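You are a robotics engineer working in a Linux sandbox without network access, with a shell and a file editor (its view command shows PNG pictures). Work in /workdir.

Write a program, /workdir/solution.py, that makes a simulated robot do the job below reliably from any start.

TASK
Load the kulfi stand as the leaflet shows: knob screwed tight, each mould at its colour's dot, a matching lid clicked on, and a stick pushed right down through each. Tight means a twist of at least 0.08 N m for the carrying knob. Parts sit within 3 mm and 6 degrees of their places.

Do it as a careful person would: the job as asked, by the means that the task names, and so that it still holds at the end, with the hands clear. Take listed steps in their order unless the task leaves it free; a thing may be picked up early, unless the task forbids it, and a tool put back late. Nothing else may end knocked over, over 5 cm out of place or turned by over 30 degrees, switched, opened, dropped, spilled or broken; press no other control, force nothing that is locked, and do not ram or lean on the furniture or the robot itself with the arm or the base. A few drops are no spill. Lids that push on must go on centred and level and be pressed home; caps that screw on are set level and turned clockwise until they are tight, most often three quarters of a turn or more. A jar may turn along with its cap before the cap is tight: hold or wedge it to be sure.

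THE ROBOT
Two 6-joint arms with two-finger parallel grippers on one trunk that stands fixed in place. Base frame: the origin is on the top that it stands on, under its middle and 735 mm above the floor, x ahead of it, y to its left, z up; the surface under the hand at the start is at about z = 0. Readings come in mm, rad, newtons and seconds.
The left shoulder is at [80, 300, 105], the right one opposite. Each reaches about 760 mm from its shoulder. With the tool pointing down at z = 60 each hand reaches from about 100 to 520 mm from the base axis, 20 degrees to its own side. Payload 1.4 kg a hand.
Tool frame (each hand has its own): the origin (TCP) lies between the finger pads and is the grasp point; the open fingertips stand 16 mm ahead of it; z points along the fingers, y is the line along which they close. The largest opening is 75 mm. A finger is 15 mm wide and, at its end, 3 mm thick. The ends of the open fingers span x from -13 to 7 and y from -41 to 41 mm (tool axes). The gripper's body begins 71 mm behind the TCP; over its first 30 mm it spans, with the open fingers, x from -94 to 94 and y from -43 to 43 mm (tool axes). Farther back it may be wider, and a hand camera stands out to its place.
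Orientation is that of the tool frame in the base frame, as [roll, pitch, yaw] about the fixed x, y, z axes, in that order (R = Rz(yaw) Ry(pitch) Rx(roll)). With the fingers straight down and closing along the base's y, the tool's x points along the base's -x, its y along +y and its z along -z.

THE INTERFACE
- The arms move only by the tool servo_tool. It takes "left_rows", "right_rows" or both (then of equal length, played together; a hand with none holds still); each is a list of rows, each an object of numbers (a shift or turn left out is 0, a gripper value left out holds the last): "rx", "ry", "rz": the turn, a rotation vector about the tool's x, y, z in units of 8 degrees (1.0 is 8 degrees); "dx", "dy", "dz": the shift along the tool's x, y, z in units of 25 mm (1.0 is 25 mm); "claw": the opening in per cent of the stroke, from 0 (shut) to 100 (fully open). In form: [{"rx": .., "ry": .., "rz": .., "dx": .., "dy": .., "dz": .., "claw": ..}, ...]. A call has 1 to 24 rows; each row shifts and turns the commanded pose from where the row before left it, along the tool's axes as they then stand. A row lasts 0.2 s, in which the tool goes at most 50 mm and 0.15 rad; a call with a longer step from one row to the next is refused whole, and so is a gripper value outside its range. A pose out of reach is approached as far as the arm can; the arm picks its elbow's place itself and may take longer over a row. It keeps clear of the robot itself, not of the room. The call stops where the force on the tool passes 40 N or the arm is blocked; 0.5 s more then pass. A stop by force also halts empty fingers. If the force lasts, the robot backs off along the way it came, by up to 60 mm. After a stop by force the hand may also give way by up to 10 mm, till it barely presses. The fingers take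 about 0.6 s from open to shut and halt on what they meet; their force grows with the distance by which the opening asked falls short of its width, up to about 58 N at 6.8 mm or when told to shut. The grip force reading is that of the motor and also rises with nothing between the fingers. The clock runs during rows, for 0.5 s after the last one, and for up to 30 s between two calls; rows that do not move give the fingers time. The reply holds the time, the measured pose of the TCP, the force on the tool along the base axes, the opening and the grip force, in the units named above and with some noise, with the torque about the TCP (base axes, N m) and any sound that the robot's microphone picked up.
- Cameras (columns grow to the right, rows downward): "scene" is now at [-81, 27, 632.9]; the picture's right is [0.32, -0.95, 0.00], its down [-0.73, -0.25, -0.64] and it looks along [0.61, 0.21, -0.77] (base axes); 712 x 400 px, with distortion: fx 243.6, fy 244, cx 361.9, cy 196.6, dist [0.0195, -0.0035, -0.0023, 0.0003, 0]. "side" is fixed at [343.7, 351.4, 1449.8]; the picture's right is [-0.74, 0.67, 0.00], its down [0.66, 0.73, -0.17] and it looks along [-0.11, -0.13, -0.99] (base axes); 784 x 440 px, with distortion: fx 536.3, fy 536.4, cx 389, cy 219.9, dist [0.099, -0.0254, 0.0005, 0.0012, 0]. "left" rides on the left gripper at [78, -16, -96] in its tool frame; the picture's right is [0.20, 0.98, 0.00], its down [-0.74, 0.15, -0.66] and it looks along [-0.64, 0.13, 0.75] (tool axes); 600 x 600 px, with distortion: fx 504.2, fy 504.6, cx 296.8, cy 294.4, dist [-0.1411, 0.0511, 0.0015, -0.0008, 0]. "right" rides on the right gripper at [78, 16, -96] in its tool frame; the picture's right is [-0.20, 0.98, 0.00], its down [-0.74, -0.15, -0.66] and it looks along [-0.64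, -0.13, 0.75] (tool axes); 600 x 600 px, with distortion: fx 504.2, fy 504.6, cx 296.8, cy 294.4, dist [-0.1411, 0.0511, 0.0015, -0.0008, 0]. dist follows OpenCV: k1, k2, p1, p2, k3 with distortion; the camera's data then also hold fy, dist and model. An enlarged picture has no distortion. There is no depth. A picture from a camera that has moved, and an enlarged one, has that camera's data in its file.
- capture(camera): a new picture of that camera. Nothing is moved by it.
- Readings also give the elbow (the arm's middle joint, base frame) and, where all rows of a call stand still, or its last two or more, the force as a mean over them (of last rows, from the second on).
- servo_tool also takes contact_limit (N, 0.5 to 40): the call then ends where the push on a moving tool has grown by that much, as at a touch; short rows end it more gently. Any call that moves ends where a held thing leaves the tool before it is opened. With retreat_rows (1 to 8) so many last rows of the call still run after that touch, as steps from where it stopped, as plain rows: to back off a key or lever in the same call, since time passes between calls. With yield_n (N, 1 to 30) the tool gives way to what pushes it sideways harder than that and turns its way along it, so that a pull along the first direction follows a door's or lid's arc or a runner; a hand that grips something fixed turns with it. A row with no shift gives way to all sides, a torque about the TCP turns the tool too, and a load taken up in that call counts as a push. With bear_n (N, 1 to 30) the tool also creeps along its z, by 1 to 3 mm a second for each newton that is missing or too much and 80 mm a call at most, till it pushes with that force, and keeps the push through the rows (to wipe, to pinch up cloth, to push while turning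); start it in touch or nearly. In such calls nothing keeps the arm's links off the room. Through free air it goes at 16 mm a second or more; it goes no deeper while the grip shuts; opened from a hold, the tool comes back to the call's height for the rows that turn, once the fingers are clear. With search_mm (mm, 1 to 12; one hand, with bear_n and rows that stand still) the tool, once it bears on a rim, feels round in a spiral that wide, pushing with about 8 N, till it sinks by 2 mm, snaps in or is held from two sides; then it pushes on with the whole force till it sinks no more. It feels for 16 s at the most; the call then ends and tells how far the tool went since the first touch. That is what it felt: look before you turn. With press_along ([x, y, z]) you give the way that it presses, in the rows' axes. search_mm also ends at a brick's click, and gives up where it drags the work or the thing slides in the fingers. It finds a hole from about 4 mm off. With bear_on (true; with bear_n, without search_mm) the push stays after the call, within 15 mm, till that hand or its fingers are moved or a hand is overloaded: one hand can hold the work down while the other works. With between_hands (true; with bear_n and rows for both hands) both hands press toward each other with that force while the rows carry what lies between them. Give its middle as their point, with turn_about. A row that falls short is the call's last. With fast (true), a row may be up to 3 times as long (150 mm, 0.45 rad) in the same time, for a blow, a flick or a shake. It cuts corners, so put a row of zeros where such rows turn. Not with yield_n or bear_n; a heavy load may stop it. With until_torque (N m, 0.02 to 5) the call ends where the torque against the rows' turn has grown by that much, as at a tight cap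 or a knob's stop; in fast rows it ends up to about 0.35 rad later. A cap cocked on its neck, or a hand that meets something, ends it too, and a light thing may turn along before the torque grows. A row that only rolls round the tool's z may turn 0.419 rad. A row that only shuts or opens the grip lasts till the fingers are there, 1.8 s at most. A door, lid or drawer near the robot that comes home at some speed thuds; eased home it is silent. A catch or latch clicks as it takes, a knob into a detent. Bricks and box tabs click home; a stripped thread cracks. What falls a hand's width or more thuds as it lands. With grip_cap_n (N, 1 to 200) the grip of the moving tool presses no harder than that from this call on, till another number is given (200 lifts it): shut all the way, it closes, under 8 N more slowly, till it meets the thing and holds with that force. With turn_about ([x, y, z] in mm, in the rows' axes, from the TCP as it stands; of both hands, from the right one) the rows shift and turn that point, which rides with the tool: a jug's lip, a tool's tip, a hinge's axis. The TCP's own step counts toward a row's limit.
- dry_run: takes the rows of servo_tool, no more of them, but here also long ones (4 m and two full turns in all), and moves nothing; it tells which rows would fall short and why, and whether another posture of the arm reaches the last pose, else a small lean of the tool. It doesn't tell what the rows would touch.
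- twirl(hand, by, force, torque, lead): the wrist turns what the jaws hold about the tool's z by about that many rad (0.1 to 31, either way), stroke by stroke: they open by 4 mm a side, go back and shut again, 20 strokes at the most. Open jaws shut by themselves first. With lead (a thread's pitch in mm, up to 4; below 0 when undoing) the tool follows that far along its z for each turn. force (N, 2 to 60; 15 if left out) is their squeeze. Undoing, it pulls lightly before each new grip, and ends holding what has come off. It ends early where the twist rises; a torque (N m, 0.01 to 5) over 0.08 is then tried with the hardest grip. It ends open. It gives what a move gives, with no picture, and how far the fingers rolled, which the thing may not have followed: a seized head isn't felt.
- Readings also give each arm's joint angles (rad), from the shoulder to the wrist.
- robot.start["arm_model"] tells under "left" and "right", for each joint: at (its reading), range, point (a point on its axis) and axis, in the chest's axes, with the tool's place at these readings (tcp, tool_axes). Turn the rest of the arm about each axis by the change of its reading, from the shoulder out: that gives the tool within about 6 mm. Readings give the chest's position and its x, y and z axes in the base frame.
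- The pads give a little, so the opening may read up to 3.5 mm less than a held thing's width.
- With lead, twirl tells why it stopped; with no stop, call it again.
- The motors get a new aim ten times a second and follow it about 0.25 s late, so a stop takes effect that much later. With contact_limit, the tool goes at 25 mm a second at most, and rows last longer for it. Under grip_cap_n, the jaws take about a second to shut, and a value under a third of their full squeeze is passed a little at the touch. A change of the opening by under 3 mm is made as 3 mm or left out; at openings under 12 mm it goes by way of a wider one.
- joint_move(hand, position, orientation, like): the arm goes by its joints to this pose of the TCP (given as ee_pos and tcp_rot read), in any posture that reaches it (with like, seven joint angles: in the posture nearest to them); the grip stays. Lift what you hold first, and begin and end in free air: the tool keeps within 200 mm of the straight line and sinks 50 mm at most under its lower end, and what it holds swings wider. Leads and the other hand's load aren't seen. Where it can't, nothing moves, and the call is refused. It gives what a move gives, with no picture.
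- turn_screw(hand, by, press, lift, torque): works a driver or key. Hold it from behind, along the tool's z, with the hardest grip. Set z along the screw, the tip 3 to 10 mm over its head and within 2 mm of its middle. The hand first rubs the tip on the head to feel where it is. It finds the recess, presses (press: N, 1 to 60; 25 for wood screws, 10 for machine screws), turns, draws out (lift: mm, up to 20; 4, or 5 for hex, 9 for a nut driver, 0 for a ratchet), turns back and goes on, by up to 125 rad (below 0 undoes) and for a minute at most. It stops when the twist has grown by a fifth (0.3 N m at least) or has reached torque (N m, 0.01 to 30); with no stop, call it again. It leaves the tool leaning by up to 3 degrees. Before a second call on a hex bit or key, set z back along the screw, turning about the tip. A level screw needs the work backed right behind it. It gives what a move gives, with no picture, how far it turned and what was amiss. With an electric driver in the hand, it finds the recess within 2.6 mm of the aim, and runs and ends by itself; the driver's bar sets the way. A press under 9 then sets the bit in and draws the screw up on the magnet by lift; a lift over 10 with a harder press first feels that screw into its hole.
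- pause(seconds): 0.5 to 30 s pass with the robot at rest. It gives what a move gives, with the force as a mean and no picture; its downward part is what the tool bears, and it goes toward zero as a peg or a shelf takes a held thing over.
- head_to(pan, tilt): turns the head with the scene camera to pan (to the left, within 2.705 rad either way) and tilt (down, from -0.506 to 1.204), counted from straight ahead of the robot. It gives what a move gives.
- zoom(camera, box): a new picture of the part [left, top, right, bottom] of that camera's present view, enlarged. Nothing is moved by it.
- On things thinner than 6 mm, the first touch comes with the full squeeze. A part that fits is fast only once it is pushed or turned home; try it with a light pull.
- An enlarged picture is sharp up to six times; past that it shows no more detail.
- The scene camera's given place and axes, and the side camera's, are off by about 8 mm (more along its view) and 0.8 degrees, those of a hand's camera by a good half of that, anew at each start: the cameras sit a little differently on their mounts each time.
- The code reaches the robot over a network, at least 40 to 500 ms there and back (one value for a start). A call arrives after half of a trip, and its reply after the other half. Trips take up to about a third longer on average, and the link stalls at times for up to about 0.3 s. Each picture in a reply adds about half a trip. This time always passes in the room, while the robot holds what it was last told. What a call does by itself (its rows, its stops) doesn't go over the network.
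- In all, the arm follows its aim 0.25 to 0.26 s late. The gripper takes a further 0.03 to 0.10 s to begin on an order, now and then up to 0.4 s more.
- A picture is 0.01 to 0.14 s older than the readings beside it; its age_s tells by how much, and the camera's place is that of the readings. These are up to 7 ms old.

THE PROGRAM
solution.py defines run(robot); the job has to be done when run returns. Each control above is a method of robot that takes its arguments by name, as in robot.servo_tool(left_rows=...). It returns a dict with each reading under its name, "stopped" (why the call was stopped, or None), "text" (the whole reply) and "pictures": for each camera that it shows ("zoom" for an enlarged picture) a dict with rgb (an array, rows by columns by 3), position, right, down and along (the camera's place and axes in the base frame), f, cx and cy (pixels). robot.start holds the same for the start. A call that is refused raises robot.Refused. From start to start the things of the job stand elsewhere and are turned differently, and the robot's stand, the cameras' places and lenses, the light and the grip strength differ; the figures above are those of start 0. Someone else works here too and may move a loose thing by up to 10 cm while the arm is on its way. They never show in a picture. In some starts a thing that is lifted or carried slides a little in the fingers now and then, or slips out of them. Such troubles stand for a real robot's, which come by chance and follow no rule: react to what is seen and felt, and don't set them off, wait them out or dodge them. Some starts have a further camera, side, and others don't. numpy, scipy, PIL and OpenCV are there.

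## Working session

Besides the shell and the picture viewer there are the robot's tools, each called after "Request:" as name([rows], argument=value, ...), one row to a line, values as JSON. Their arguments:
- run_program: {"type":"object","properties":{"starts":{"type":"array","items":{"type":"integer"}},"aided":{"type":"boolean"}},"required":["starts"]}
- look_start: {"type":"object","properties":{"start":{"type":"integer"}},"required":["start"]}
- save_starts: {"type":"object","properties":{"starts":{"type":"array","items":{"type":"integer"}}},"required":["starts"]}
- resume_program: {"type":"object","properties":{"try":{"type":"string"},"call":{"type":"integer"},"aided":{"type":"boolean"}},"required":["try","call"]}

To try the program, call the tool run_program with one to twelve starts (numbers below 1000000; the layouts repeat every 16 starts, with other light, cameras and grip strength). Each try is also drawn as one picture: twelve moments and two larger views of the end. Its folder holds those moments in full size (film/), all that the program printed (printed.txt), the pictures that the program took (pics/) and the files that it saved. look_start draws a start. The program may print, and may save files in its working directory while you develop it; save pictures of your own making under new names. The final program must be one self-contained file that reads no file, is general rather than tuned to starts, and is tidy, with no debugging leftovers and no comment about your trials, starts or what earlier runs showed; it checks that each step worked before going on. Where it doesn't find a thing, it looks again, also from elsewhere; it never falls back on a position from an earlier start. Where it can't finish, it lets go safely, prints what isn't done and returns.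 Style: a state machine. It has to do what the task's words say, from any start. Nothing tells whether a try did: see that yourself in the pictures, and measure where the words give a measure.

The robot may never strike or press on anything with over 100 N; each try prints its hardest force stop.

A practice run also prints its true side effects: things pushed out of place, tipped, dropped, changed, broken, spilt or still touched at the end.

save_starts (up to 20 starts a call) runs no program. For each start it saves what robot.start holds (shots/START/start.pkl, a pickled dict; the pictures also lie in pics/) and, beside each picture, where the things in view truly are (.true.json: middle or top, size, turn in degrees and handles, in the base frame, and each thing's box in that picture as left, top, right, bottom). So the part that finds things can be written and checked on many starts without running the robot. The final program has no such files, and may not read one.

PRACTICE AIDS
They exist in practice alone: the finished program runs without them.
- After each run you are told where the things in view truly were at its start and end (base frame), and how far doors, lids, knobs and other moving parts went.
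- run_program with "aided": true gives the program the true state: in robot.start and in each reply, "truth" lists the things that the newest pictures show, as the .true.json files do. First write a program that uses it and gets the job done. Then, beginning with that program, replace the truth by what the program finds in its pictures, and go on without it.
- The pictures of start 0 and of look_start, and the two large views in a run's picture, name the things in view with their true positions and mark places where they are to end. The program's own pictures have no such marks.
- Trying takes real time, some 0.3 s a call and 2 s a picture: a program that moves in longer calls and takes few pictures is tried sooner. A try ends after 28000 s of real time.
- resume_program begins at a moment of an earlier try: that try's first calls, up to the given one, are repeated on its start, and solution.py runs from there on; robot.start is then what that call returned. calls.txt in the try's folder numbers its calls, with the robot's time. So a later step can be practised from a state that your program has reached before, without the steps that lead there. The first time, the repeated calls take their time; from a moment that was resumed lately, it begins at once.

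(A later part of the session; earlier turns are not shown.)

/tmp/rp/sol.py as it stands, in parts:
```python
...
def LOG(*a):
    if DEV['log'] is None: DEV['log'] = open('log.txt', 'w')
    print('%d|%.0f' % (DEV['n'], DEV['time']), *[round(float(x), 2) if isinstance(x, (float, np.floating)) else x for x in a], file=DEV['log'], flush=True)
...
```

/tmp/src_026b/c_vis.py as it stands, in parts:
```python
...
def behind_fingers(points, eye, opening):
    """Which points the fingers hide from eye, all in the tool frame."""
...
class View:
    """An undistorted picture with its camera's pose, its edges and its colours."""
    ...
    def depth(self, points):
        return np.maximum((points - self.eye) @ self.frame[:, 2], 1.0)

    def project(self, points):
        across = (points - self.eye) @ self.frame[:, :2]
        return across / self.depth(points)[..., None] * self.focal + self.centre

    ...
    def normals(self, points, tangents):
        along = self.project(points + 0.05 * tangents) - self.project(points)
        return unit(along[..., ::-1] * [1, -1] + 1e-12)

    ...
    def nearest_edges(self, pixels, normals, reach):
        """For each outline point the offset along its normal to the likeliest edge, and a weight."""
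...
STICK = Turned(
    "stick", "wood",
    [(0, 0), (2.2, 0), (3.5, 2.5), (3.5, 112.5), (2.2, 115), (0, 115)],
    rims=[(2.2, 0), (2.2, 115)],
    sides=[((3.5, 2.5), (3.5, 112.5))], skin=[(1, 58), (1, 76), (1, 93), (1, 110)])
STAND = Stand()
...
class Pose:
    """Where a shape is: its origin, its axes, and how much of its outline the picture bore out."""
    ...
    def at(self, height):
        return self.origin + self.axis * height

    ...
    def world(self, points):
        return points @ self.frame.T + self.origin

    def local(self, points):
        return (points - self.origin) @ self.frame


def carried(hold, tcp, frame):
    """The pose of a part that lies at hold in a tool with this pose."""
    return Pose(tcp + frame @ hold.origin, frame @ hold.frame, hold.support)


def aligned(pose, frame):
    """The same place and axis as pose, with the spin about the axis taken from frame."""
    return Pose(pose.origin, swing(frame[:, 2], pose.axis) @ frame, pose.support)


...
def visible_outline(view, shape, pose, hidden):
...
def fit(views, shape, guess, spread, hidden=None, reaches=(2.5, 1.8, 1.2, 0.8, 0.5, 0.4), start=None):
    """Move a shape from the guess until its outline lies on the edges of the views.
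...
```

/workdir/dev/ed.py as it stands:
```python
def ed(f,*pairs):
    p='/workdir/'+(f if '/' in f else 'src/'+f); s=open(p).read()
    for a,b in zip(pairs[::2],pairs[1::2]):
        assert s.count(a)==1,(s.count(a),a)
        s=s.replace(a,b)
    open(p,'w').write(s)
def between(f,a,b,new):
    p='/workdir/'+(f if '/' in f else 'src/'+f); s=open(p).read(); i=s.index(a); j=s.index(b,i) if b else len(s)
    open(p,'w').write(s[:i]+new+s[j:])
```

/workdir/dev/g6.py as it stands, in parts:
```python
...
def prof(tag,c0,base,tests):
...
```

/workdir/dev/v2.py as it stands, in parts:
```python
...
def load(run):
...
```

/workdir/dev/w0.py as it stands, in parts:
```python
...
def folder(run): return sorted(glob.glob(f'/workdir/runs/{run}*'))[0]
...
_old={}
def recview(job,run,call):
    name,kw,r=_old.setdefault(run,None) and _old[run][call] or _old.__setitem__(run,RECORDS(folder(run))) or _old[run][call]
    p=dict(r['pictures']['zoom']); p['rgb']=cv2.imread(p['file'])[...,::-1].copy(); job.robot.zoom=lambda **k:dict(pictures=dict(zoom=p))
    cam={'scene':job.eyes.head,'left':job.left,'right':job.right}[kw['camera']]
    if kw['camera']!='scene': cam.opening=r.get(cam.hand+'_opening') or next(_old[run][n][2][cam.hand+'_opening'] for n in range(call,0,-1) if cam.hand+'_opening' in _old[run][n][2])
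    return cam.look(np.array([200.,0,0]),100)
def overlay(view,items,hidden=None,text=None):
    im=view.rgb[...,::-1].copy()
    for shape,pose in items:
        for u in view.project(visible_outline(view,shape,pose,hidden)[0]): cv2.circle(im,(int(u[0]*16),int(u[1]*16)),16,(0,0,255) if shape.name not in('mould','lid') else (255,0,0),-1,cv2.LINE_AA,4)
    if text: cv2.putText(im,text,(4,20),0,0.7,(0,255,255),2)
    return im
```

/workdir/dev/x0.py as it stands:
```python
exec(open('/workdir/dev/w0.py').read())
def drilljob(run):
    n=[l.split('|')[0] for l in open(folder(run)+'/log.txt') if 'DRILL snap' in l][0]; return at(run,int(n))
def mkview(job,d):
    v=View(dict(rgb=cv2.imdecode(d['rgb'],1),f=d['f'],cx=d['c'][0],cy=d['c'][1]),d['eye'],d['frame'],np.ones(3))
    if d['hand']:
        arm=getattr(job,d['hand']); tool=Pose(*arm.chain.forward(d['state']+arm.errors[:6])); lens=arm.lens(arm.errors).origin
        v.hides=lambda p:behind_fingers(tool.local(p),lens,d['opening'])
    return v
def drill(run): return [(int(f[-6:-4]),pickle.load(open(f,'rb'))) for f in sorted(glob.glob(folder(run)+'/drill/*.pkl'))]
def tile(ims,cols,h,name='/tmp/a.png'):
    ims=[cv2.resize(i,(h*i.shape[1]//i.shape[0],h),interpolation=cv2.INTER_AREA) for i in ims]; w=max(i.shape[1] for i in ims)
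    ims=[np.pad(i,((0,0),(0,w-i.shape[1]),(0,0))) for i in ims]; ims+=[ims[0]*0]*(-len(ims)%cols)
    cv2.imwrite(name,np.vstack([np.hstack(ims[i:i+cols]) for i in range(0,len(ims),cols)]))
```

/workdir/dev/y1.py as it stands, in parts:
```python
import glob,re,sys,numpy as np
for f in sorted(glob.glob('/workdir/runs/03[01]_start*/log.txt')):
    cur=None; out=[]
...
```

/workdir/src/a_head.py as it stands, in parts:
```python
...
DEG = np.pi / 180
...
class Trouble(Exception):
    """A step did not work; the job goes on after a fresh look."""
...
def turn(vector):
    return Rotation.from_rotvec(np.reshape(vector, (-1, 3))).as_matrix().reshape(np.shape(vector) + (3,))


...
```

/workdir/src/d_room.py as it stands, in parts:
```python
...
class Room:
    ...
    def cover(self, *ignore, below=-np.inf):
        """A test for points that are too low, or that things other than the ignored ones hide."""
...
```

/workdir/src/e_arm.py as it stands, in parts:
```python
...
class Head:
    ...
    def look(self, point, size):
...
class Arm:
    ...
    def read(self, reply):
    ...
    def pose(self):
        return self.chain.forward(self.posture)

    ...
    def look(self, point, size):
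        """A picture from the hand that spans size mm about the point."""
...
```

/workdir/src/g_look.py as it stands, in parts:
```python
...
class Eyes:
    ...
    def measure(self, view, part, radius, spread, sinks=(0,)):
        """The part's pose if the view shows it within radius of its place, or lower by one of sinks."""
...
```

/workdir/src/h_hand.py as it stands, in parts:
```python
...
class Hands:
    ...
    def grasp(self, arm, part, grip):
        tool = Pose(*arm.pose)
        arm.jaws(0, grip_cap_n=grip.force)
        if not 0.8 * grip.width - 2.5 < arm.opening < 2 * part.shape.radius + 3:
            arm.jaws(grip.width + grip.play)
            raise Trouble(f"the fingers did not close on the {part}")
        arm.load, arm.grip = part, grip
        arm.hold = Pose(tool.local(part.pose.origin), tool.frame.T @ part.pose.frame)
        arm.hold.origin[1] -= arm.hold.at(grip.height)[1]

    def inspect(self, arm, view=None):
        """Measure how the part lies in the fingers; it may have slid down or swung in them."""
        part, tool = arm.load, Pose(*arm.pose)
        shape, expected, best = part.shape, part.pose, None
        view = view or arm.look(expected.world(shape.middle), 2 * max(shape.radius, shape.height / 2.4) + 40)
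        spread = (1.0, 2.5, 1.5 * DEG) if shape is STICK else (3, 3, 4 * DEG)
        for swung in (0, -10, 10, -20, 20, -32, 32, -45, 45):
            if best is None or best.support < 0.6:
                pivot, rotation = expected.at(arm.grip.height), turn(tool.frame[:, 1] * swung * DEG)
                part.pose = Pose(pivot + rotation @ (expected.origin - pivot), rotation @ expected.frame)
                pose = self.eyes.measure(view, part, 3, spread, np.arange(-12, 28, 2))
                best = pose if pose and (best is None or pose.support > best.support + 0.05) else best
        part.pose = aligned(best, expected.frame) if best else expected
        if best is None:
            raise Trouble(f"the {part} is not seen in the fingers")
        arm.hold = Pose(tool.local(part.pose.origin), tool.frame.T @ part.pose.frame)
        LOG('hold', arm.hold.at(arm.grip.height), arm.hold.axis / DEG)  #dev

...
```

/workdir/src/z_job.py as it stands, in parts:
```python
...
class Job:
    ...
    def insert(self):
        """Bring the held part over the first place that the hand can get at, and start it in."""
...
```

```bash
cd /workdir; cat > dev/a1.py <<'EOF'
exec(open('/workdir/dev/x0.py').read())
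import re
def episodes(run):
    """(snap call, [hold calls]) for stick insertions"""
    out=[];cur=None;stick=False
    for l in open(folder(run)+'/log.txt'):
        if '|' not in l: continue
        n=int(l.split('|')[0]) if l.split('|')[0].isdigit() else None
        if 'plan_grip' in l: stick='stick' in l; cur=None
        if 'STATE insert' in l and stick and cur is None: cur=(n,[n]); out.append(cur)
        elif 'STATE' in l: cur=None if cur is None or 'insert' not in l else cur; stick=stick and cur is not None
        if cur and ' hold [' in l and n not in cur[1]: cur[1].append(n)
    return out
if __name__=='__main__':
  for run in sys.argv[1:]:
    print(run)
    for snap,calls in episodes(run)[:4]:
        job=at(run,snap); arm=job.right; part=arm.load
        if part is None: continue
        hold=arm.hold; row=[]
        for c in calls[:6]:
            view=recview(job,run,c); tool=Pose(*arm.pose)
            h=Pose(hold.origin+np.array([-2,0,0])-hold.at(96)*[1,1,0],hold.frame)
            g=carried(h,*arm.pose); hid=job.room.cover(part)
            p=fit([view],STICK,g,(0.4,2.5,1.5*DEG),hid)
            P,T=visible_outline(view,STICK,p,hid); L=p.local(P); side=(L[:,2]>3)&(L[:,2]<112); P,T,L=P[side],T[side],L[side]
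            px,nn=view.project(P),view.normals(P,T); sc=view.focal/view.depth(P)
            out=np.sign(((px-view.project(p.at(L[:,2:])))*nn).sum(1))
            off,w=view.nearest_edges(px,nn,0.7*sc); d=off*out/sc
            ok=w>0.5
            row.append('%.2f(%.2f)'%(np.median(d[ok]) if ok.any() else np.nan,p.support))
        print('  ',snap,' '.join(row))
    _old.clear()
EOF
python3 dev/a1.py 031_start81 031_start87 030_start70 031_start92 030_start69; python3 - <<'EOF'
import json,glob
f=glob.glob('/workdir/shots/0/pics/*scene*.true.json')+glob.glob('/workdir/shots/0/*scene*.true.json')
d=json.load(open(f[0]))
print([ (t['name'],t.get('size')) for t in (d if isinstance(d,list) else d.get('things',d))])
EOF
```

```text
031_start81
   849 -0.05(0.90) -0.02(0.85) -0.03(0.87) -0.04(0.88) -0.04(0.83) -0.03(0.86)
   882 -0.05(0.95) -0.11(0.87) -0.16(0.87) -0.13(0.83) -0.12(0.89) -0.12(0.89)
   1000 -0.04(0.92) -0.06(0.92) -0.09(0.93) -0.09(0.89) -0.11(0.86) -0.08(0.90)
   1051 -0.04(0.88) -0.08(0.91) -0.10(0.90) -0.08(0.90) -0.06(0.84) -0.12(0.92)
031_start87
   873 -0.06(0.80) -0.04(0.83) -0.05(0.78) -0.05(0.74) -0.05(0.80) -0.07(0.77)
   923 -0.07(0.85) -0.04(0.90) -0.05(0.89) -0.04(0.89) -0.04(0.85) -0.04(0.86)
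   954 -0.01(0.88) -0.01(0.84) -0.00(0.87) 0.01(0.92) 0.02(0.93) 0.02(0.91)
   986 0.00(0.84) -0.01(0.92) -0.01(0.90) -0.02(0.94) -0.01(0.91) -0.02(0.90)
030_start70
   877 -0.02(0.92) -0.02(0.92) -0.04(0.90) -0.04(0.91) -0.04(0.93) -0.04(0.90)
   909 -0.09(0.93) -0.10(0.94) -0.12(0.94) -0.11(0.93) -0.11(0.94) -0.11(0.93)
   941 -0.02(0.92) -0.05(0.98) -0.05(0.94) -0.06(0.92) -0.06(0.95) -0.05(0.94)
   972 -0.04(0.94) -0.06(0.92) -0.06(0.87) -0.06(0.86) -0.06(0.89) -0.02(0.88)
031_start92
   842 -0.03(0.91) -0.02(0.91) -0.02(0.91) -0.03(0.90) -0.02(0.91) -0.02(0.91)
   879 -0.07(0.90) -0.08(0.94) -0.09(0.93) -0.08(0.90) -0.09(0.94) -0.10(0.93)
   910 -0.07(0.82) -0.10(0.91) -0.11(0.89) -0.12(0.86) -0.12(0.91) -0.11(0.93)
   942 -0.04(0.89) -0.01(0.92) -0.03(0.93) -0.04(0.90) -0.02(0.87) -0.02(0.88)
030_start69
   974 -0.05(0.87) -0.03(0.89) -0.05(0.91) -0.03(0.89)
   1003 0.06(0.97) 0.08(0.92) 0.08(0.90) 0.09(0.89)
   1029 -0.02(0.88) -0.05(0.87) -0.06(0.88) -0.07(0.87) -0.07(0.88) -0.06(0.90)
   1063 -0.01(0.92) -0.00(0.85) -0.00(0.90) -0.01(0.82) 0.00(0.88)
[('pista kulfi mould', [42.0, 40.0, 90.0]), ('bamboo stick', [7.0, 7.0, 115.0]), ('mango kulfi mould', [42.0, 40.0, 90.0]), ('bamboo stick', [7.0, 7.0, 115.0]), ('rose kulfi mould', [42.0, 40.0, 90.0]), ('bamboo stick', [7.0, 7.0, 115.0]), ('pista kulfi mould', [42.0, 40.0, 90.0]), ('bamboo stick', [7.0, 7.0, 115.0]), ('mango kulfi mould', [42.0, 40.0, 90.0]), ('bamboo stick', [7.0, 7.0, 115.0]), ('rose kulfi mould', [42.0, 40.0, 90.0]), ('bamboo stick', [7.0, 7.0, 115.0]), ('carrying knob', [30.0, 30.0, 34.0]), ('mould lid', [49.0, 49.0, 18.0]), ('mould lid', [49.0, 49.0, 18.0]), ('mould lid', [49.0, 49.0, 18.0])]
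```

```bash
cd /workdir; cat dev/ed.py; python3 - <<'EOF'
import sys; sys.path.insert(0,'dev')
from ed import *
ed('src/h_hand.py',
'''        arm.load, arm.grip = part, grip
        arm.hold = Pose(tool.local(part.pose.origin), tool.frame.T @ part.pose.frame)
        arm.hold.origin[1] -= arm.hold.at(grip.height)[1]
''',
'''        arm.load, arm.hold = part, Pose(tool.local(part.pose.origin), tool.frame.T @ part.pose.frame)
        arm.hold.origin[1] -= arm.hold.at(grip.height)[1]
        arm.grip = replace(grip, pad=arm.hold.at(grip.height))
''',
'''        """Measure how the part lies in the fingers; it may have slid down or swung in them."""
''',
'''        """Measure how the part lies in the fingers; it may have slid down or swung in them.

        A stick's thickness tells little of its distance, so its axis is kept where it was pinched.
        """
''',
'''        spread = (1.0, 2.5, 1.5 * DEG) if shape is STICK else (3, 3, 4 * DEG)
''',
'''        radius, spread = 3, (3, 3, 4 * DEG)
        if shape is STICK:
            off = expected.local(tool.world(np.array(arm.grip.pad))) * [1, 1, 0]
            radius, spread, expected = 0, (0.4, 2.5, 1.5 * DEG), Pose(expected.world(off), expected.frame)
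''',
'''pose = self.eyes.measure(view, part, 3, spread, np.arange(-12, 28, 2))''',
'''pose = self.eyes.measure(view, part, radius, spread, np.arange(-12, 28, 2))''')
ed('src/c_vis.py','sides=[((3.5, 2.5), (3.5, 112.5))]','sides=[((3.45, 2.5), (3.45, 112.5))]')
EOF
cat > dev/a2.py <<'EOF'
exec(open('/workdir/dev/a1.py').read().replace("__name__=='__main__'","0"))
for run in sys.argv[1:]:
    print(run)
    lines=open(folder(run)+'/log.txt').read().split('\n')
    for snap,calls in episodes(run):
        job=at(run,snap); arm=job.right; part=arm.load
        if part is None: continue
        row=[]
        for c in calls[:12]:
            view=recview(job,run,c); part.pose=carried(arm.hold,*arm.pose)
            old=[l for l in lines if l.startswith(f'{c}|') and ' centre ' in l]
            try: job.hands.inspect(arm,view)
            except Trouble: row.append('X'); continue
            h=arm.hold; row.append('%.1f/%.1f/%.1f/%.1f'%(*h.at(96)[[0,2]],h.origin[0],part.pose.support)+('*' if old and 'centre 0' not in old[0] else ''))
        print('  ',snap,' '.join(row))
    _old.clear()
EOF
python3 dev/a2.py 031_start81 031_start87 031_start92 030_start69
```

```text
def ed(f,*pairs):
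    p='/workdir/'+(f if '/' in f else 'src/'+f); s=open(p).read()
    for a,b in zip(pairs[::2],pairs[1::2]):
        assert s.count(a)==1,(s.count(a),a)
        s=s.replace(a,b)
    open(p,'w').write(s)
def between(f,a,b,new):
    p='/workdir/'+(f if '/' in f else 'src/'+f); s=open(p).read(); i=s.index(a); j=s.index(b,i) if b else len(s)
    open(p,'w').write(s[:i]+new+s[j:])
031_start81
   849 -1.6/1.2/32.6/0.9 -1.3/1.3/32.6/0.9 -1.3/1.8/32.6/0.9 -1.1/2.0/32.6/0.9 -1.5/2.2/33.0/0.8 -1.0/2.0/33.1/0.8*
   882 -1.9/-0.2/31.7/0.9 -1.8/-0.2/31.1/0.9 -1.7/-0.2/30.5/0.9 -1.8/-0.2/29.8/0.9 -2.6/0.1/30.5/0.9 -1.7/1.2/31.7/0.9 -2.7/-0.2/32.2/0.9 -1.7/1.0/33.3/0.9 -1.5/0.9/33.0/0.9* -1.5/0.9/32.6/0.9* -1.6/0.3/31.8/0.9 -2.4/0.1/31.9/0.9
   1000 -1.8/-0.3/33.6/0.9 -2.2/-0.1/33.8/0.9 -2.6/-1.0/34.1/0.9 -2.2/-1.1/34.0/0.9 -1.5/-0.1/33.7/0.9 -2.0/0.1/33.5/0.9 -1.9/0.2/33.8/0.9 0.9/6.6/36.8/0.8 0.7/6.7/36.2/0.9* 1.5/6.4/36.4/0.8 1.5/6.4/36.0/0.8 0.4/6.8/34.7/0.9*
   1051 -2.6/-1.4/31.6/0.9 -2.5/-1.3/31.7/0.9 -2.5/-1.3/31.7/0.9 -2.5/-1.3/31.6/0.9 -2.4/-1.1/31.7/0.9 -2.5/-1.1/31.7/0.9 -2.4/-1.0/31.7/0.9 -2.4/-1.0/31.7/0.9*
   1086 -4.0/-0.3/34.0/1.0 -2.2/-0.2/36.1/0.9 -2.1/-0.3/36.2/0.9 -2.1/-0.2/36.3/0.9 -2.1/-0.4/36.3/0.9 -1.9/-0.4/36.0/0.9 -2.1/-0.1/36.1/0.9 -2.6/-1.0/36.2/0.9*
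   1120 -2.0/-0.2/33.5/0.9 -1.9/0.0/33.6/0.9 -2.0/0.2/33.9/0.8 -1.7/0.1/33.8/0.9 -1.9/0.2/33.8/0.9 -1.8/0.0/33.8/0.9 -1.8/0.0/33.6/0.8*
031_start87
   873 -2.8/0.2/33.1/0.8 -2.8/0.1/35.0/0.8 -1.7/-0.3/35.0/0.7 -1.8/-0.3/34.1/0.7 -2.8/0.2/35.1/0.8 -2.6/0.0/36.6/0.8 -1.7/-1.9/34.8/0.8 -3.0/-1.3/34.6/0.7 -2.9/-1.4/35.4/0.7 -1.6/-2.0/33.7/0.8 -3.0/-4.3/30.2/0.8 -3.4/-3.8/29.9/0.8
   923 -2.4/-1.6/30.7/0.9 -2.6/-1.5/30.6/0.9 -2.6/-1.5/30.8/0.9 -2.5/-1.5/30.8/0.9 -2.6/-1.4/30.9/0.9 -2.6/-1.5/30.9/0.9 -2.6/-1.5/30.9/0.9*
   954 -2.4/0.9/35.3/0.9 -1.9/0.7/36.3/0.9 -2.2/-0.2/36.4/0.9 -2.5/0.1/37.3/0.9 -2.1/-0.2/37.7/0.9 -2.1/-0.2/37.7/0.8*
   986 1.2/8.8/38.6/0.8 -2.0/-1.1/34.5/0.9 -2.4/-0.6/34.5/0.9 -2.3/-0.8/34.7/0.9 -2.3/-0.7/34.7/0.9 -2.3/-0.6/34.9/0.9 -2.3/-0.6/34.9/0.9*
   1019 -1.6/1.1/34.5/0.9 1.9/11.6/39.8/0.8 -1.7/1.5/37.4/0.9 -4.2/-4.1/36.1/0.9 -1.8/1.5/38.8/0.9 -1.3/1.3/38.9/0.9*
   1050 -2.0/0.3/31.3/0.9 -2.0/-0.2/31.0/0.9 -2.1/0.1/31.0/0.9 -1.7/-0.1/30.6/0.8 -2.2/0.1/30.6/0.8*
031_start92
   842 -1.8/0.7/32.8/0.9 -1.6/0.4/32.5/0.9 -1.8/0.7/32.4/0.9 -1.8/0.8/32.6/0.9 -1.7/0.6/32.6/0.9 -1.7/0.7/32.7/0.9 -1.6/0.6/32.5/0.9 -1.7/0.7/32.4/0.9 -1.7/0.6/32.3/0.9*
   879 -1.7/-0.8/33.0/0.9 -3.1/-1.1/33.1/0.9 -2.3/0.0/34.5/0.9 -1.8/-0.2/34.0/0.9 -1.9/-0.5/33.1/0.9 -2.2/-0.3/32.9/0.9 -2.1/-0.4/32.8/1.0*
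   910 -2.6/-0.9/31.6/0.8 -2.0/-1.5/30.7/0.9 -3.0/-1.2/30.9/0.9 -3.0/-2.1/31.1/0.9 -2.1/-1.4/30.9/0.9 -2.6/-1.2/30.5/0.9*
   942 -2.0/-0.6/31.6/0.9 -2.2/-0.4/31.6/0.9 -3.0/-1.3/31.9/0.9 -2.6/-1.8/32.0/0.9 0.1/5.5/35.3/0.8 -2.3/-0.2/33.0/0.9*
   972 -2.2/-1.5/30.9/1.0 -2.5/-1.2/30.8/0.9 -2.5/-1.1/31.0/0.9 -2.4/-1.2/31.0/0.9 -2.4/-1.2/30.9/0.9 -2.5/-1.2/30.9/0.9*
   1003 -2.0/-0.7/32.8/0.9 -3.0/-1.3/33.0/0.9 -2.6/-1.8/33.2/0.9 -2.7/-1.7/33.3/0.8 -1.8/-0.8/33.2/0.9 -2.1/-0.7/32.7/0.9 -2.6/-0.5/33.3/0.9 -2.1/-0.5/33.7/0.9*
030_start69
   974 -2.8/0.3/34.8/0.9 -2.3/-0.0/35.9/0.8 -2.6/0.5/37.3/0.9 -1.7/0.1/37.7/0.8*
   1003 -1.2/2.4/35.7/1.0 -0.8/2.1/35.7/0.9 -1.0/2.3/35.8/0.9 -0.9/2.2/35.8/0.9*
   1029 -2.1/-0.3/32.1/0.9 -2.9/-1.2/32.4/0.9 -2.4/0.2/33.9/0.9 -2.4/0.3/35.0/0.9 -2.2/0.2/35.9/0.9 -2.5/0.9/37.6/0.8 -2.2/0.4/38.8/0.8 -1.8/-0.0/38.6/0.9*
   1063 -2.2/-0.3/31.4/0.9 -3.0/-1.3/32.0/0.9 -2.5/-1.7/32.2/0.9 -1.8/-0.8/31.9/0.9 -2.2/-0.7/31.5/0.9*
   1094 -2.0/-0.2/29.0/0.9 -3.0/-1.1/29.3/0.9 -1.6/-0.7/29.2/0.9 -2.2/-0.1/29.0/0.9 -2.0/-0.3/29.0/0.9 -2.0/-0.2/28.9/0.9 -2.1/-0.2/28.9/0.9 -2.1/-0.2/29.0/0.9 -2.1/-0.2/29.0/0.9 -2.1/-0.2/29.1/0.9*
   1135 -1.7/0.3/32.4/1.0 -1.8/0.4/32.4/0.9 -1.8/0.4/32.4/0.9 -2.3/0.6/33.2/0.8 -1.3/-0.1/32.6/0.9 -1.9/0.6/32.5/0.9 -1.8/0.4/32.6/0.9*
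```

```bash
cd /workdir; cat > dev/a3.py <<'EOF'
exec(open('/workdir/dev/a1.py').read().replace("__name__=='__main__'","0"))
ims=[]
for spec in sys.argv[1:]:
    run,want,sel=spec.split(':'); sel=[int(s) for s in sel.split(',')]
    for snap,calls in episodes(run):
        if snap!=int(want): continue
        job=at(run,snap); arm=job.right; part=arm.load
        for k,c in enumerate(calls[:max(sel)+1]):
            view=recview(job,run,c); part.pose=carried(arm.hold,*arm.pose)
            try: job.hands.inspect(arm,view)
            except Trouble: continue
            if k in sel:
                im=overlay(view,[(STICK,part.pose)],job.room.cover(part)); raw=view.rgb[...,::-1]
                tool=Pose(*arm.pose); u=view.project(tool.world(np.array([33.,0,90]))).astype(int); s=view.focal/190*22
                v=view.project(tool.world(np.array([-8.5,0,-18]))).astype(int)
                def crop(i,u,s):
                    s=int(s); return cv2.resize(np.pad(i,((300,300),(300,300),(0,0)))[u[1]-s+300:u[1]+s+300,u[0]-s+300:u[0]+s+300],(200,200),interpolation=cv2.INTER_CUBIC)
                t=np.vstack([crop(raw,u,s),crop(im,u,s),crop(im,v,s*1.5)]); h=arm.hold
                cv2.putText(t,'%d %.1f %.1f'%(c,h.at(96)[2],h.origin[0]),(2,16),0,0.55,(0,255,255),2); ims.append(t)
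    _old.clear()
tile(ims,8,600)
EOF
python3 dev/a3.py 030_start69:1029:0,1,2,3,4,5,6,7 031_start87:1019:0,1,2,3 031_start81:1000:5,6,7,8
```

```text
(no output)
```

View /tmp/a.png

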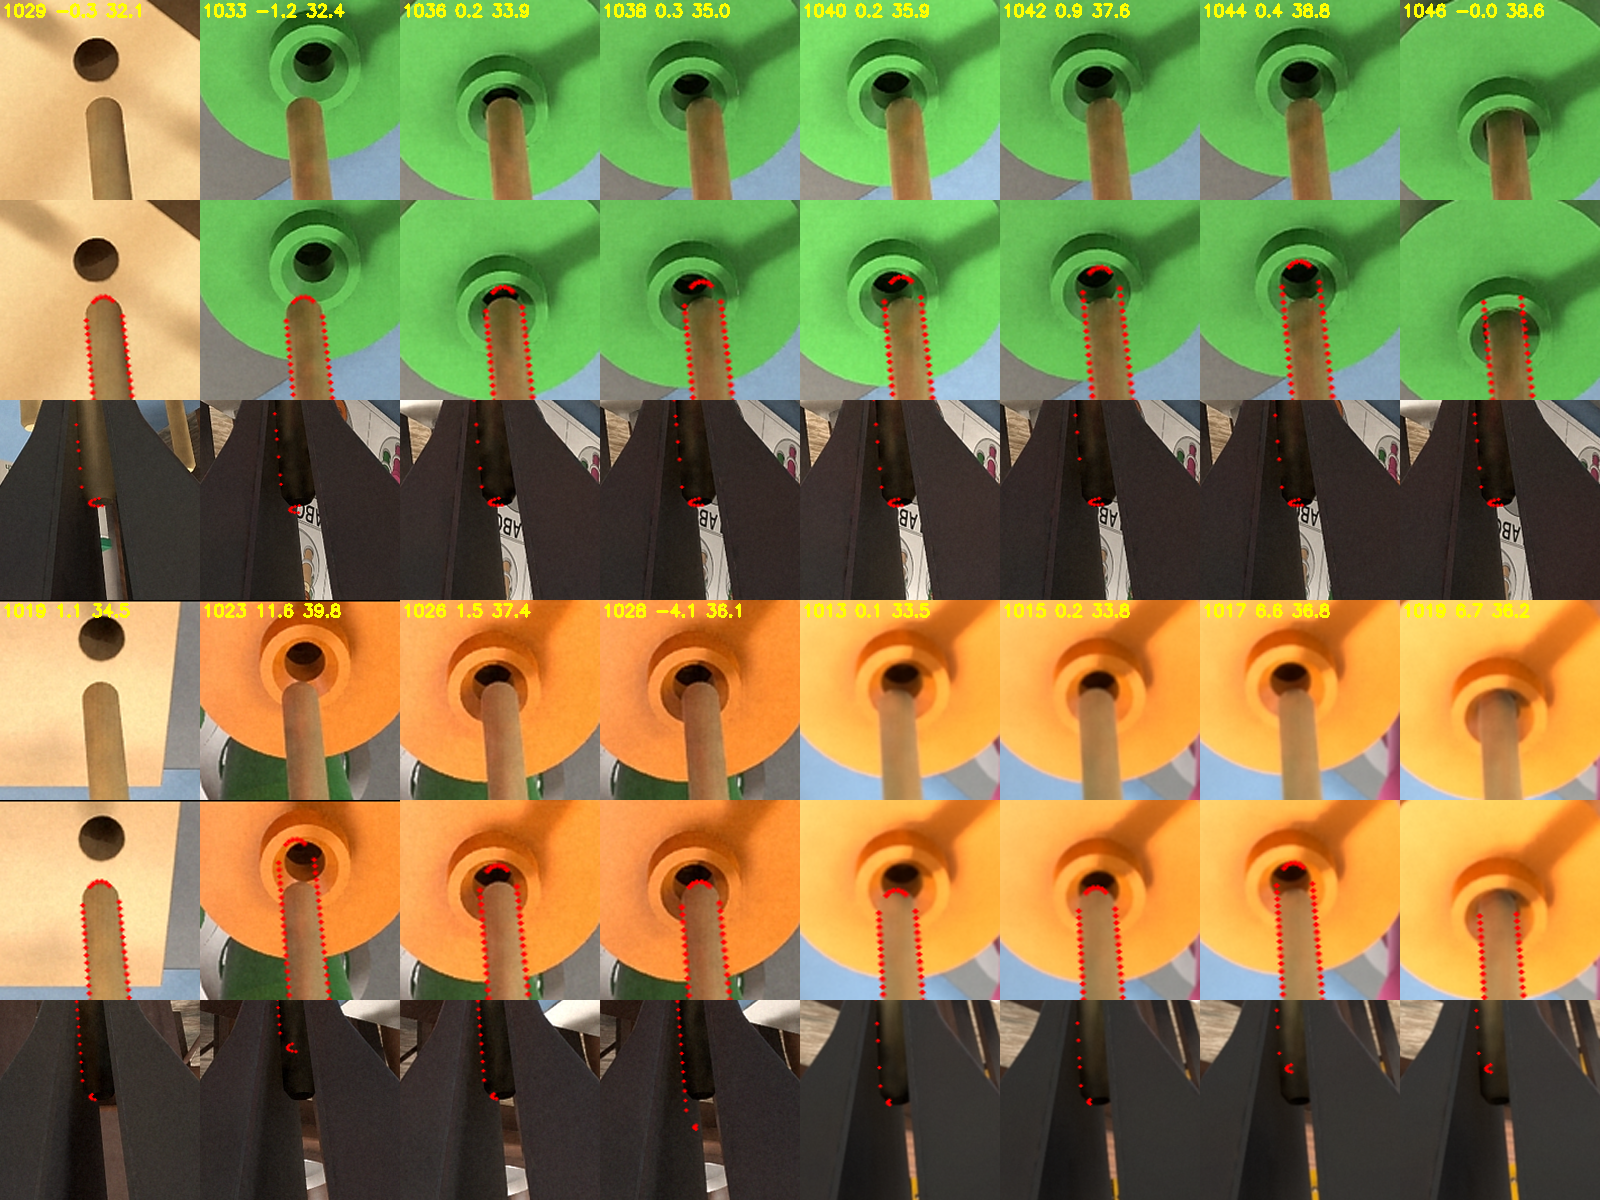

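```bash
cd /workdir; python3 - <<'EOF'
import sys; sys.path.insert(0,'dev')
from ed import *
between('src/h_hand.py','    def inspect(self','    def plan_bring','''    def inspect(self, arm, view=None):
        """Measure how the part lies in the fingers; it may have slid down or swung in them.

        A stick's thickness tells little of its distance, and other edges look like its tip. So its axis
        is kept where it was pinched, and it has moved only if that fits the picture clearly better.
        """
        part, tool = arm.load, Pose(*arm.pose)
        shape, expected, best = part.shape, part.pose, None
        view = view or arm.look(expected.world(shape.middle), 2 * max(shape.radius, shape.height / 2.4) + 40)
        radius, spread = (0, (0.4, 2.5, 1.5 * DEG)) if shape is STICK else (3, (3, 3, 4 * DEG))
        if shape is STICK:
            unmoved = fit([view], shape, expected, (0.4, 0.4, 0.5 * DEG), self.room.cover(part), (0.8, 0.5, 0.4))
            best = unmoved if unmoved.support > 0.6 else None
            expected = Pose(expected.world(expected.local(tool.world(np.array(arm.grip.pad))) * [1, 1, 0]), expected.frame)
        for swung in (0, -10, 10, -20, 20, -32, 32, -45, 45):
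            if swung == 0 or best is None or best.support < 0.6:
                pivot, rotation = expected.at(arm.grip.height), turn(tool.frame[:, 1] * swung * DEG)
                part.pose = Pose(pivot + rotation @ (expected.origin - pivot), rotation @ expected.frame)
                pose = self.eyes.measure(view, part, radius, spread, np.arange(-12, 28, 2))
                best = pose if pose and (best is None or pose.support > best.support + 0.04) else best
        part.pose = aligned(best, expected.frame) if best else expected
        if best is None:
            raise Trouble(f"the {part} is not seen in the fingers")
        arm.hold = Pose(tool.local(part.pose.origin), tool.frame.T @ part.pose.frame)
        LOG('hold', arm.hold.at(arm.grip.height), arm.hold.axis / DEG)  #dev

''')
EOF
python3 dev/a2.py 031_start81 031_start87 031_start92 030_start69
```

```text
031_start81
   849 -2.5/1.5/32.6/0.9 -2.5/1.5/32.7/0.9 -2.4/1.5/32.8/0.9 -2.4/1.5/32.8/0.9 -2.4/1.5/32.8/0.8 -2.4/1.5/32.7/0.8*
   882 -3.1/0.6/31.6/0.9 -3.1/0.5/31.5/0.9 -3.2/0.6/31.6/0.9 -3.3/0.5/31.5/0.9 -3.4/0.6/31.7/0.9 -3.5/0.6/31.9/0.9 -3.6/0.6/32.0/0.9 -3.6/0.6/32.0/0.9 -3.7/0.6/31.9/0.9* -3.7/0.6/31.8/1.0* -3.7/0.6/31.9/0.9 -3.8/0.7/31.9/0.9
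   1000 -2.7/0.8/33.4/1.0 -2.6/0.8/33.4/0.9 -2.6/0.9/33.5/0.9 -2.6/0.9/33.6/0.9 -2.6/0.9/33.5/0.9 -2.6/0.9/33.5/0.9 -2.6/0.9/33.7/0.9 -2.6/0.9/33.6/0.9 -2.6/0.9/33.6/0.9* -2.7/0.9/33.6/0.9 -2.7/0.9/33.6/0.9 -2.7/0.9/33.6/0.9*
   1051 -2.9/0.7/31.1/0.9 -1.9/-0.4/31.4/0.9 -2.0/-0.4/31.5/0.9 -2.0/-0.4/31.5/0.9 -2.0/-0.4/31.5/0.9 -2.0/-0.4/31.5/0.9 -2.0/-0.4/31.5/0.9 -2.0/-0.4/31.5/0.9*
   1086 -2.0/-1.0/31.4/0.9 -2.0/-1.0/31.5/0.9 -2.0/-1.0/31.6/0.9 -0.6/5.3/34.8/0.9 -0.6/5.3/34.9/0.9 -0.5/5.2/34.8/0.9 -0.5/5.2/34.8/1.0 -0.5/5.2/34.9/0.9*
   1120 -2.4/0.5/33.3/0.9 -2.4/0.5/33.5/0.9 -2.3/0.5/33.7/0.8 -2.3/0.5/33.7/0.9 -2.3/0.5/33.8/0.9 -2.3/0.5/33.8/0.9 -2.3/0.5/33.7/0.8*
031_start87
   873 -5.1/1.0/28.9/1.0 -5.1/1.0/28.9/1.0 -5.1/0.9/29.0/0.9 -5.1/0.9/29.0/0.9 -5.0/0.8/29.0/0.9 -5.0/0.8/29.1/0.9 -5.0/0.8/29.1/0.9 -4.9/0.7/29.1/0.9 -4.9/0.7/29.1/0.9 -4.9/0.7/29.1/0.9 -4.9/0.6/29.1/1.0 -4.8/0.6/29.0/1.0
   923 -3.7/-0.2/30.5/0.9 -3.7/-0.3/30.5/0.9 -3.7/-0.3/30.6/0.9 -3.7/-0.3/30.6/0.9 -3.7/-0.3/30.7/0.9 -3.7/-0.4/30.8/0.9 -3.7/-0.4/30.8/0.9*
   954 -4.5/1.7/31.8/1.0 -4.5/1.7/32.0/0.9 -4.5/1.7/32.2/1.0 -4.5/1.6/32.3/1.0 -4.5/1.6/32.3/0.9 -4.5/1.5/32.4/0.9*
   986 -2.6/-0.1/34.4/0.8 -2.7/-0.2/34.4/0.9 -2.7/-0.2/34.5/0.9 -2.7/-0.3/34.6/0.9 -2.7/-0.3/34.6/0.9 -2.7/-0.2/34.7/0.9 -2.7/-0.3/34.8/0.9*
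   1019 -2.7/1.9/34.4/1.0 -2.6/2.0/34.6/0.9 -2.6/2.0/34.5/1.0 -2.6/2.0/34.6/0.9 -2.6/2.0/34.6/0.9 -2.5/2.0/34.6/0.9*
   1050 -2.6/0.5/31.0/0.9 -2.7/0.5/30.9/0.9 -2.6/0.5/31.0/0.9 -2.6/0.5/31.0/0.8 -2.6/0.5/31.0/0.9*
031_start92
   842 -1.6/0.4/32.8/0.9 -1.5/0.4/32.6/0.9 -1.5/0.4/32.5/0.9 -1.5/0.4/32.6/0.9 -1.5/0.4/32.7/0.9 -1.4/0.4/32.7/0.9 -1.4/0.4/32.6/0.9 -1.4/0.3/32.6/0.9 -1.3/0.3/32.6/0.9*
   879 -3.0/0.6/32.8/0.9 -3.0/0.6/32.7/1.0 -3.0/0.5/32.7/0.9 -3.1/0.5/32.7/0.9 -3.1/0.6/32.8/1.0 -3.1/0.6/32.8/1.0 -3.0/0.6/32.8/1.0*
   910 -2.6/-0.9/31.6/0.8 -2.6/-0.9/31.2/0.9 -2.6/-1.0/30.9/0.9 -2.6/-0.9/30.8/0.9 -2.6/-0.9/30.8/0.9 -2.7/-0.9/30.8/1.0*
   942 -2.6/0.1/31.5/0.9 -2.6/0.0/31.5/0.9 -2.7/0.0/31.6/0.9 -2.7/-0.0/31.6/0.9 -2.7/-0.0/31.6/0.9 -2.7/-0.0/31.7/0.9*
   972 -3.1/-0.4/30.9/0.9 -3.1/-0.5/30.8/0.9 -3.1/-0.5/30.9/1.0 -3.1/-0.5/30.9/0.9 -3.2/-0.5/30.9/0.9 -3.1/-0.5/30.9/0.9*
   1003 -2.6/0.2/32.8/0.9 -2.7/0.1/32.7/0.9 -2.7/0.0/32.8/0.9 -2.7/0.0/32.9/0.9 -2.7/0.0/32.9/0.9 -2.6/-0.0/32.9/0.9 -2.6/-0.0/32.9/0.9 -2.6/-0.0/32.9/0.9*
030_start69
   974 -5.1/2.1/30.4/0.9 -5.1/2.0/30.4/1.0 -5.0/2.0/30.4/1.0 -4.9/2.0/30.4/0.9*
   1003 -0.7/1.8/35.7/1.0 -0.6/1.8/35.7/1.0 -0.5/1.8/35.8/1.0 -0.4/1.8/35.9/1.0*
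   1029 -2.1/-0.3/32.1/0.9 -2.1/-0.3/32.1/0.9 -2.0/-0.3/32.2/0.9 -2.0/-0.3/32.0/0.9 -2.1/-0.3/31.9/0.9 -2.0/-0.3/31.9/0.9 -2.0/-0.3/31.9/0.9 -2.0/-0.3/32.0/0.9*
   1063 -1.8/-0.7/31.4/0.9 -1.8/-0.7/31.6/0.9 -1.7/-0.7/31.7/0.9 -1.8/-0.7/31.8/0.9 -1.7/-0.7/31.8/0.9*
   1094 -2.2/-0.3/28.9/0.9 -2.1/-0.2/29.0/0.8 -2.1/-0.2/29.0/0.9 -2.1/-0.2/29.0/0.9 -2.0/-0.2/29.0/0.9 -2.0/-0.2/28.9/0.9 -2.0/-0.3/28.9/0.9 -2.0/-0.2/29.0/0.9 -2.0/-0.3/29.0/0.9 -2.0/-0.3/29.1/0.9*
   1135 -2.2/0.7/32.3/0.9 -2.1/0.7/32.3/0.9 -2.1/0.7/32.4/1.0 -2.1/0.7/32.4/0.8 -2.0/0.6/32.4/0.9 -2.0/0.6/32.5/0.9 -2.0/0.6/32.5/0.9*
```

```bash
cd /workdir; cat > dev/a4.py <<'EOF'
exec(open('/workdir/dev/a1.py').read().replace("__name__=='__main__'","0"))
res={}
for run in sys.argv[1:]:
    for snap,calls in episodes(run)[:4]:
        job=at(run,snap); arm=job.right; part=arm.load
        if part is None: continue
        h0=arm.hold; arm.grip.pad=h0.at(96)
        for c in calls[:4]:
            view=recview(job,run,c)
            for name,(s,a) in dict(up19=(19,0),up8=(8,0),up3=(3,0),dn4=(-4,0),dn9=(-9,0),sw3=(0,3),swm3=(0,-3),sw9=(0,9),swm9=(0,-9)).items():
                R=turn(np.array([0,a*DEG,0])); pv=h0.at(96)
                arm.hold=Pose(pv+R@(h0.at(s)-pv),R@h0.frame); part.pose=carried(arm.hold,*arm.pose)
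                try: job.hands.inspect(arm,view); d=h0.local(arm.hold.origin); e=(np.hypot(d[0],d[1]),abs(d[2]))
                except Trouble: e=(99,99)
                res.setdefault(name,[]).append(e)
    _old.clear()
for k,v in res.items():
    v=np.array(v); print(k,len(v),'lat',np.percentile(v[:,0],[50,75,90,100]),'ax',np.percentile(v[:,1],[50,75,90,100]))
EOF
python3 dev/a4.py 031_start81 031_start87 031_start92
```

```text
up19 48 lat [0.55 0.78 0.98 1.92] ax [ 0.62 10.98 19.   19.05]
up8 48 lat [0.59 1.12 2.46 3.07] ax [3.45 8.   8.01 8.02]
up3 48 lat [0.57 0.85 1.07 1.54] ax [0.51 1.56 3.   3.01]
dn4 48 lat [0.41 0.71 0.98 1.51] ax [0.86 3.99 4.01 4.04]
dn9 48 lat [0.41 0.59 0.85 2.31] ax [8.93 9.   9.   9.08]
sw3 48 lat [4.88 5.11 5.22 6.21] ax [0.14 0.19 0.44 6.78]
swm3 48 lat [4.36 4.89 4.95 5.05] ax [0.21 0.61 2.73 5.94]
sw9 48 lat [ 0.81 13.04 13.72 14.86] ax [ 0.27  0.97  1.19 12.42]
swm9 48 lat [ 1.28 11.17 12.36 31.09] ax [0.58 0.77 1.43 7.88]
```

```bash
cd /workdir; cat > dev/a5.py <<'EOF'
# cache the stick-in-hand views
exec(open('/workdir/dev/a1.py').read().replace("__name__=='__main__'","0"))
os.makedirs('/workdir/cache/held',exist_ok=True)
for f in sorted(glob.glob('/workdir/runs/03[01]_start*')):
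    run=os.path.basename(f); lines=open(f+'/log.txt').read().split('\n'); out=[]
    for snap,calls in episodes(run):
        job=at(run,snap); arm=job.right; part=arm.load
        if part is None or arm.grip.cost>100: continue
        h=arm.hold; views=[]
        for c in calls[:8]:
            view=recview(job,run,c); old=[l for l in lines if l.startswith(f'{c}|') and ' centre ' in l]
            tool=Pose(*arm.pose)
            views.append(dict(call=c,dipped=bool(old and 'centre 0' not in old[0]),png=cv2.imencode('.png',view.rgb)[1],f=view.focal,c=view.centre,eye=tool.local(view.eye),frame=tool.frame.T@view.frame,opening=arm.opening,balance=view.balance))
        out.append(dict(snap=snap,hold=(h.origin,h.frame),views=views))
    pickle.dump(out,open(f'/workdir/cache/held/{run}.pkl','wb')); _old.clear()
EOF
python3 dev/a5.py; du -sh cache/held; df -h /workdir | tail -1
cat > dev/a6.py <<'EOF'
exec(open('/workdir/dev/x0.py').read())
def held(d):
    v=View(dict(rgb=cv2.imdecode(d['png'],1),f=d['f'],cx=d['c'][0],cy=d['c'][1]),d['eye'],d['frame'],d['balance'])
    v.hides=lambda p:behind_fingers(p,d['eye'],d['opening']); return v
def profile(view,pose):
    lengths=np.arange(-30,30,0.4)
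    points,tangents=visible_outline(view,STICK,pose,None); heights=pose.local(points)[:,2]; low=heights<5
    shifted=points[low]-pose.axis*lengths[:,None,None]; normals=np.broadcast_to(view.normals(points[low],tangents[low]),shifted[...,:2].shape)
    w=view.nearest_edges(view.project(shifted).reshape(-1,2),normals.reshape(-1,2),np.full(shifted.size//3,1.2))[1].reshape(len(lengths),-1)
    rim=heights[low]<1
    return lengths,w[:,rim].mean(1),w[:,~rim].mean(1)
if __name__=='__main__':
    out=[]
    for f in sorted(glob.glob('/workdir/cache/held/*.pkl')):
        for ep in pickle.load(open(f,'rb')):
            h=Pose(*ep['hold'])
            for k,d in enumerate(ep['views']):
                if d['dipped']: continue
                v=held(d); p=fit([v],STICK,h,(0.4,2.5,1.5*DEG)); 
                if p.support<0.5: print('low',f[-11:],ep['snap'],k,p.support); continue
                L,rim,fl=profile(v,p)
                # apparent place of the reference tip on this pose's scale
                u=v.project(p.origin-p.axis*L[:,None]); ref=L[np.argmin(np.linalg.norm(u-v.project(h.origin),axis=1))]
                out.append((os.path.basename(f)[:-4],ep['snap'],k,L-ref,rim,fl))
    pickle.dump(out,open('/tmp/prof.pkl','wb')); print(len(out))
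EOF
python3 dev/a6.py
```

```text
340M	cache/held
/dev/vda        252G   11G   71G  14% /
624
```

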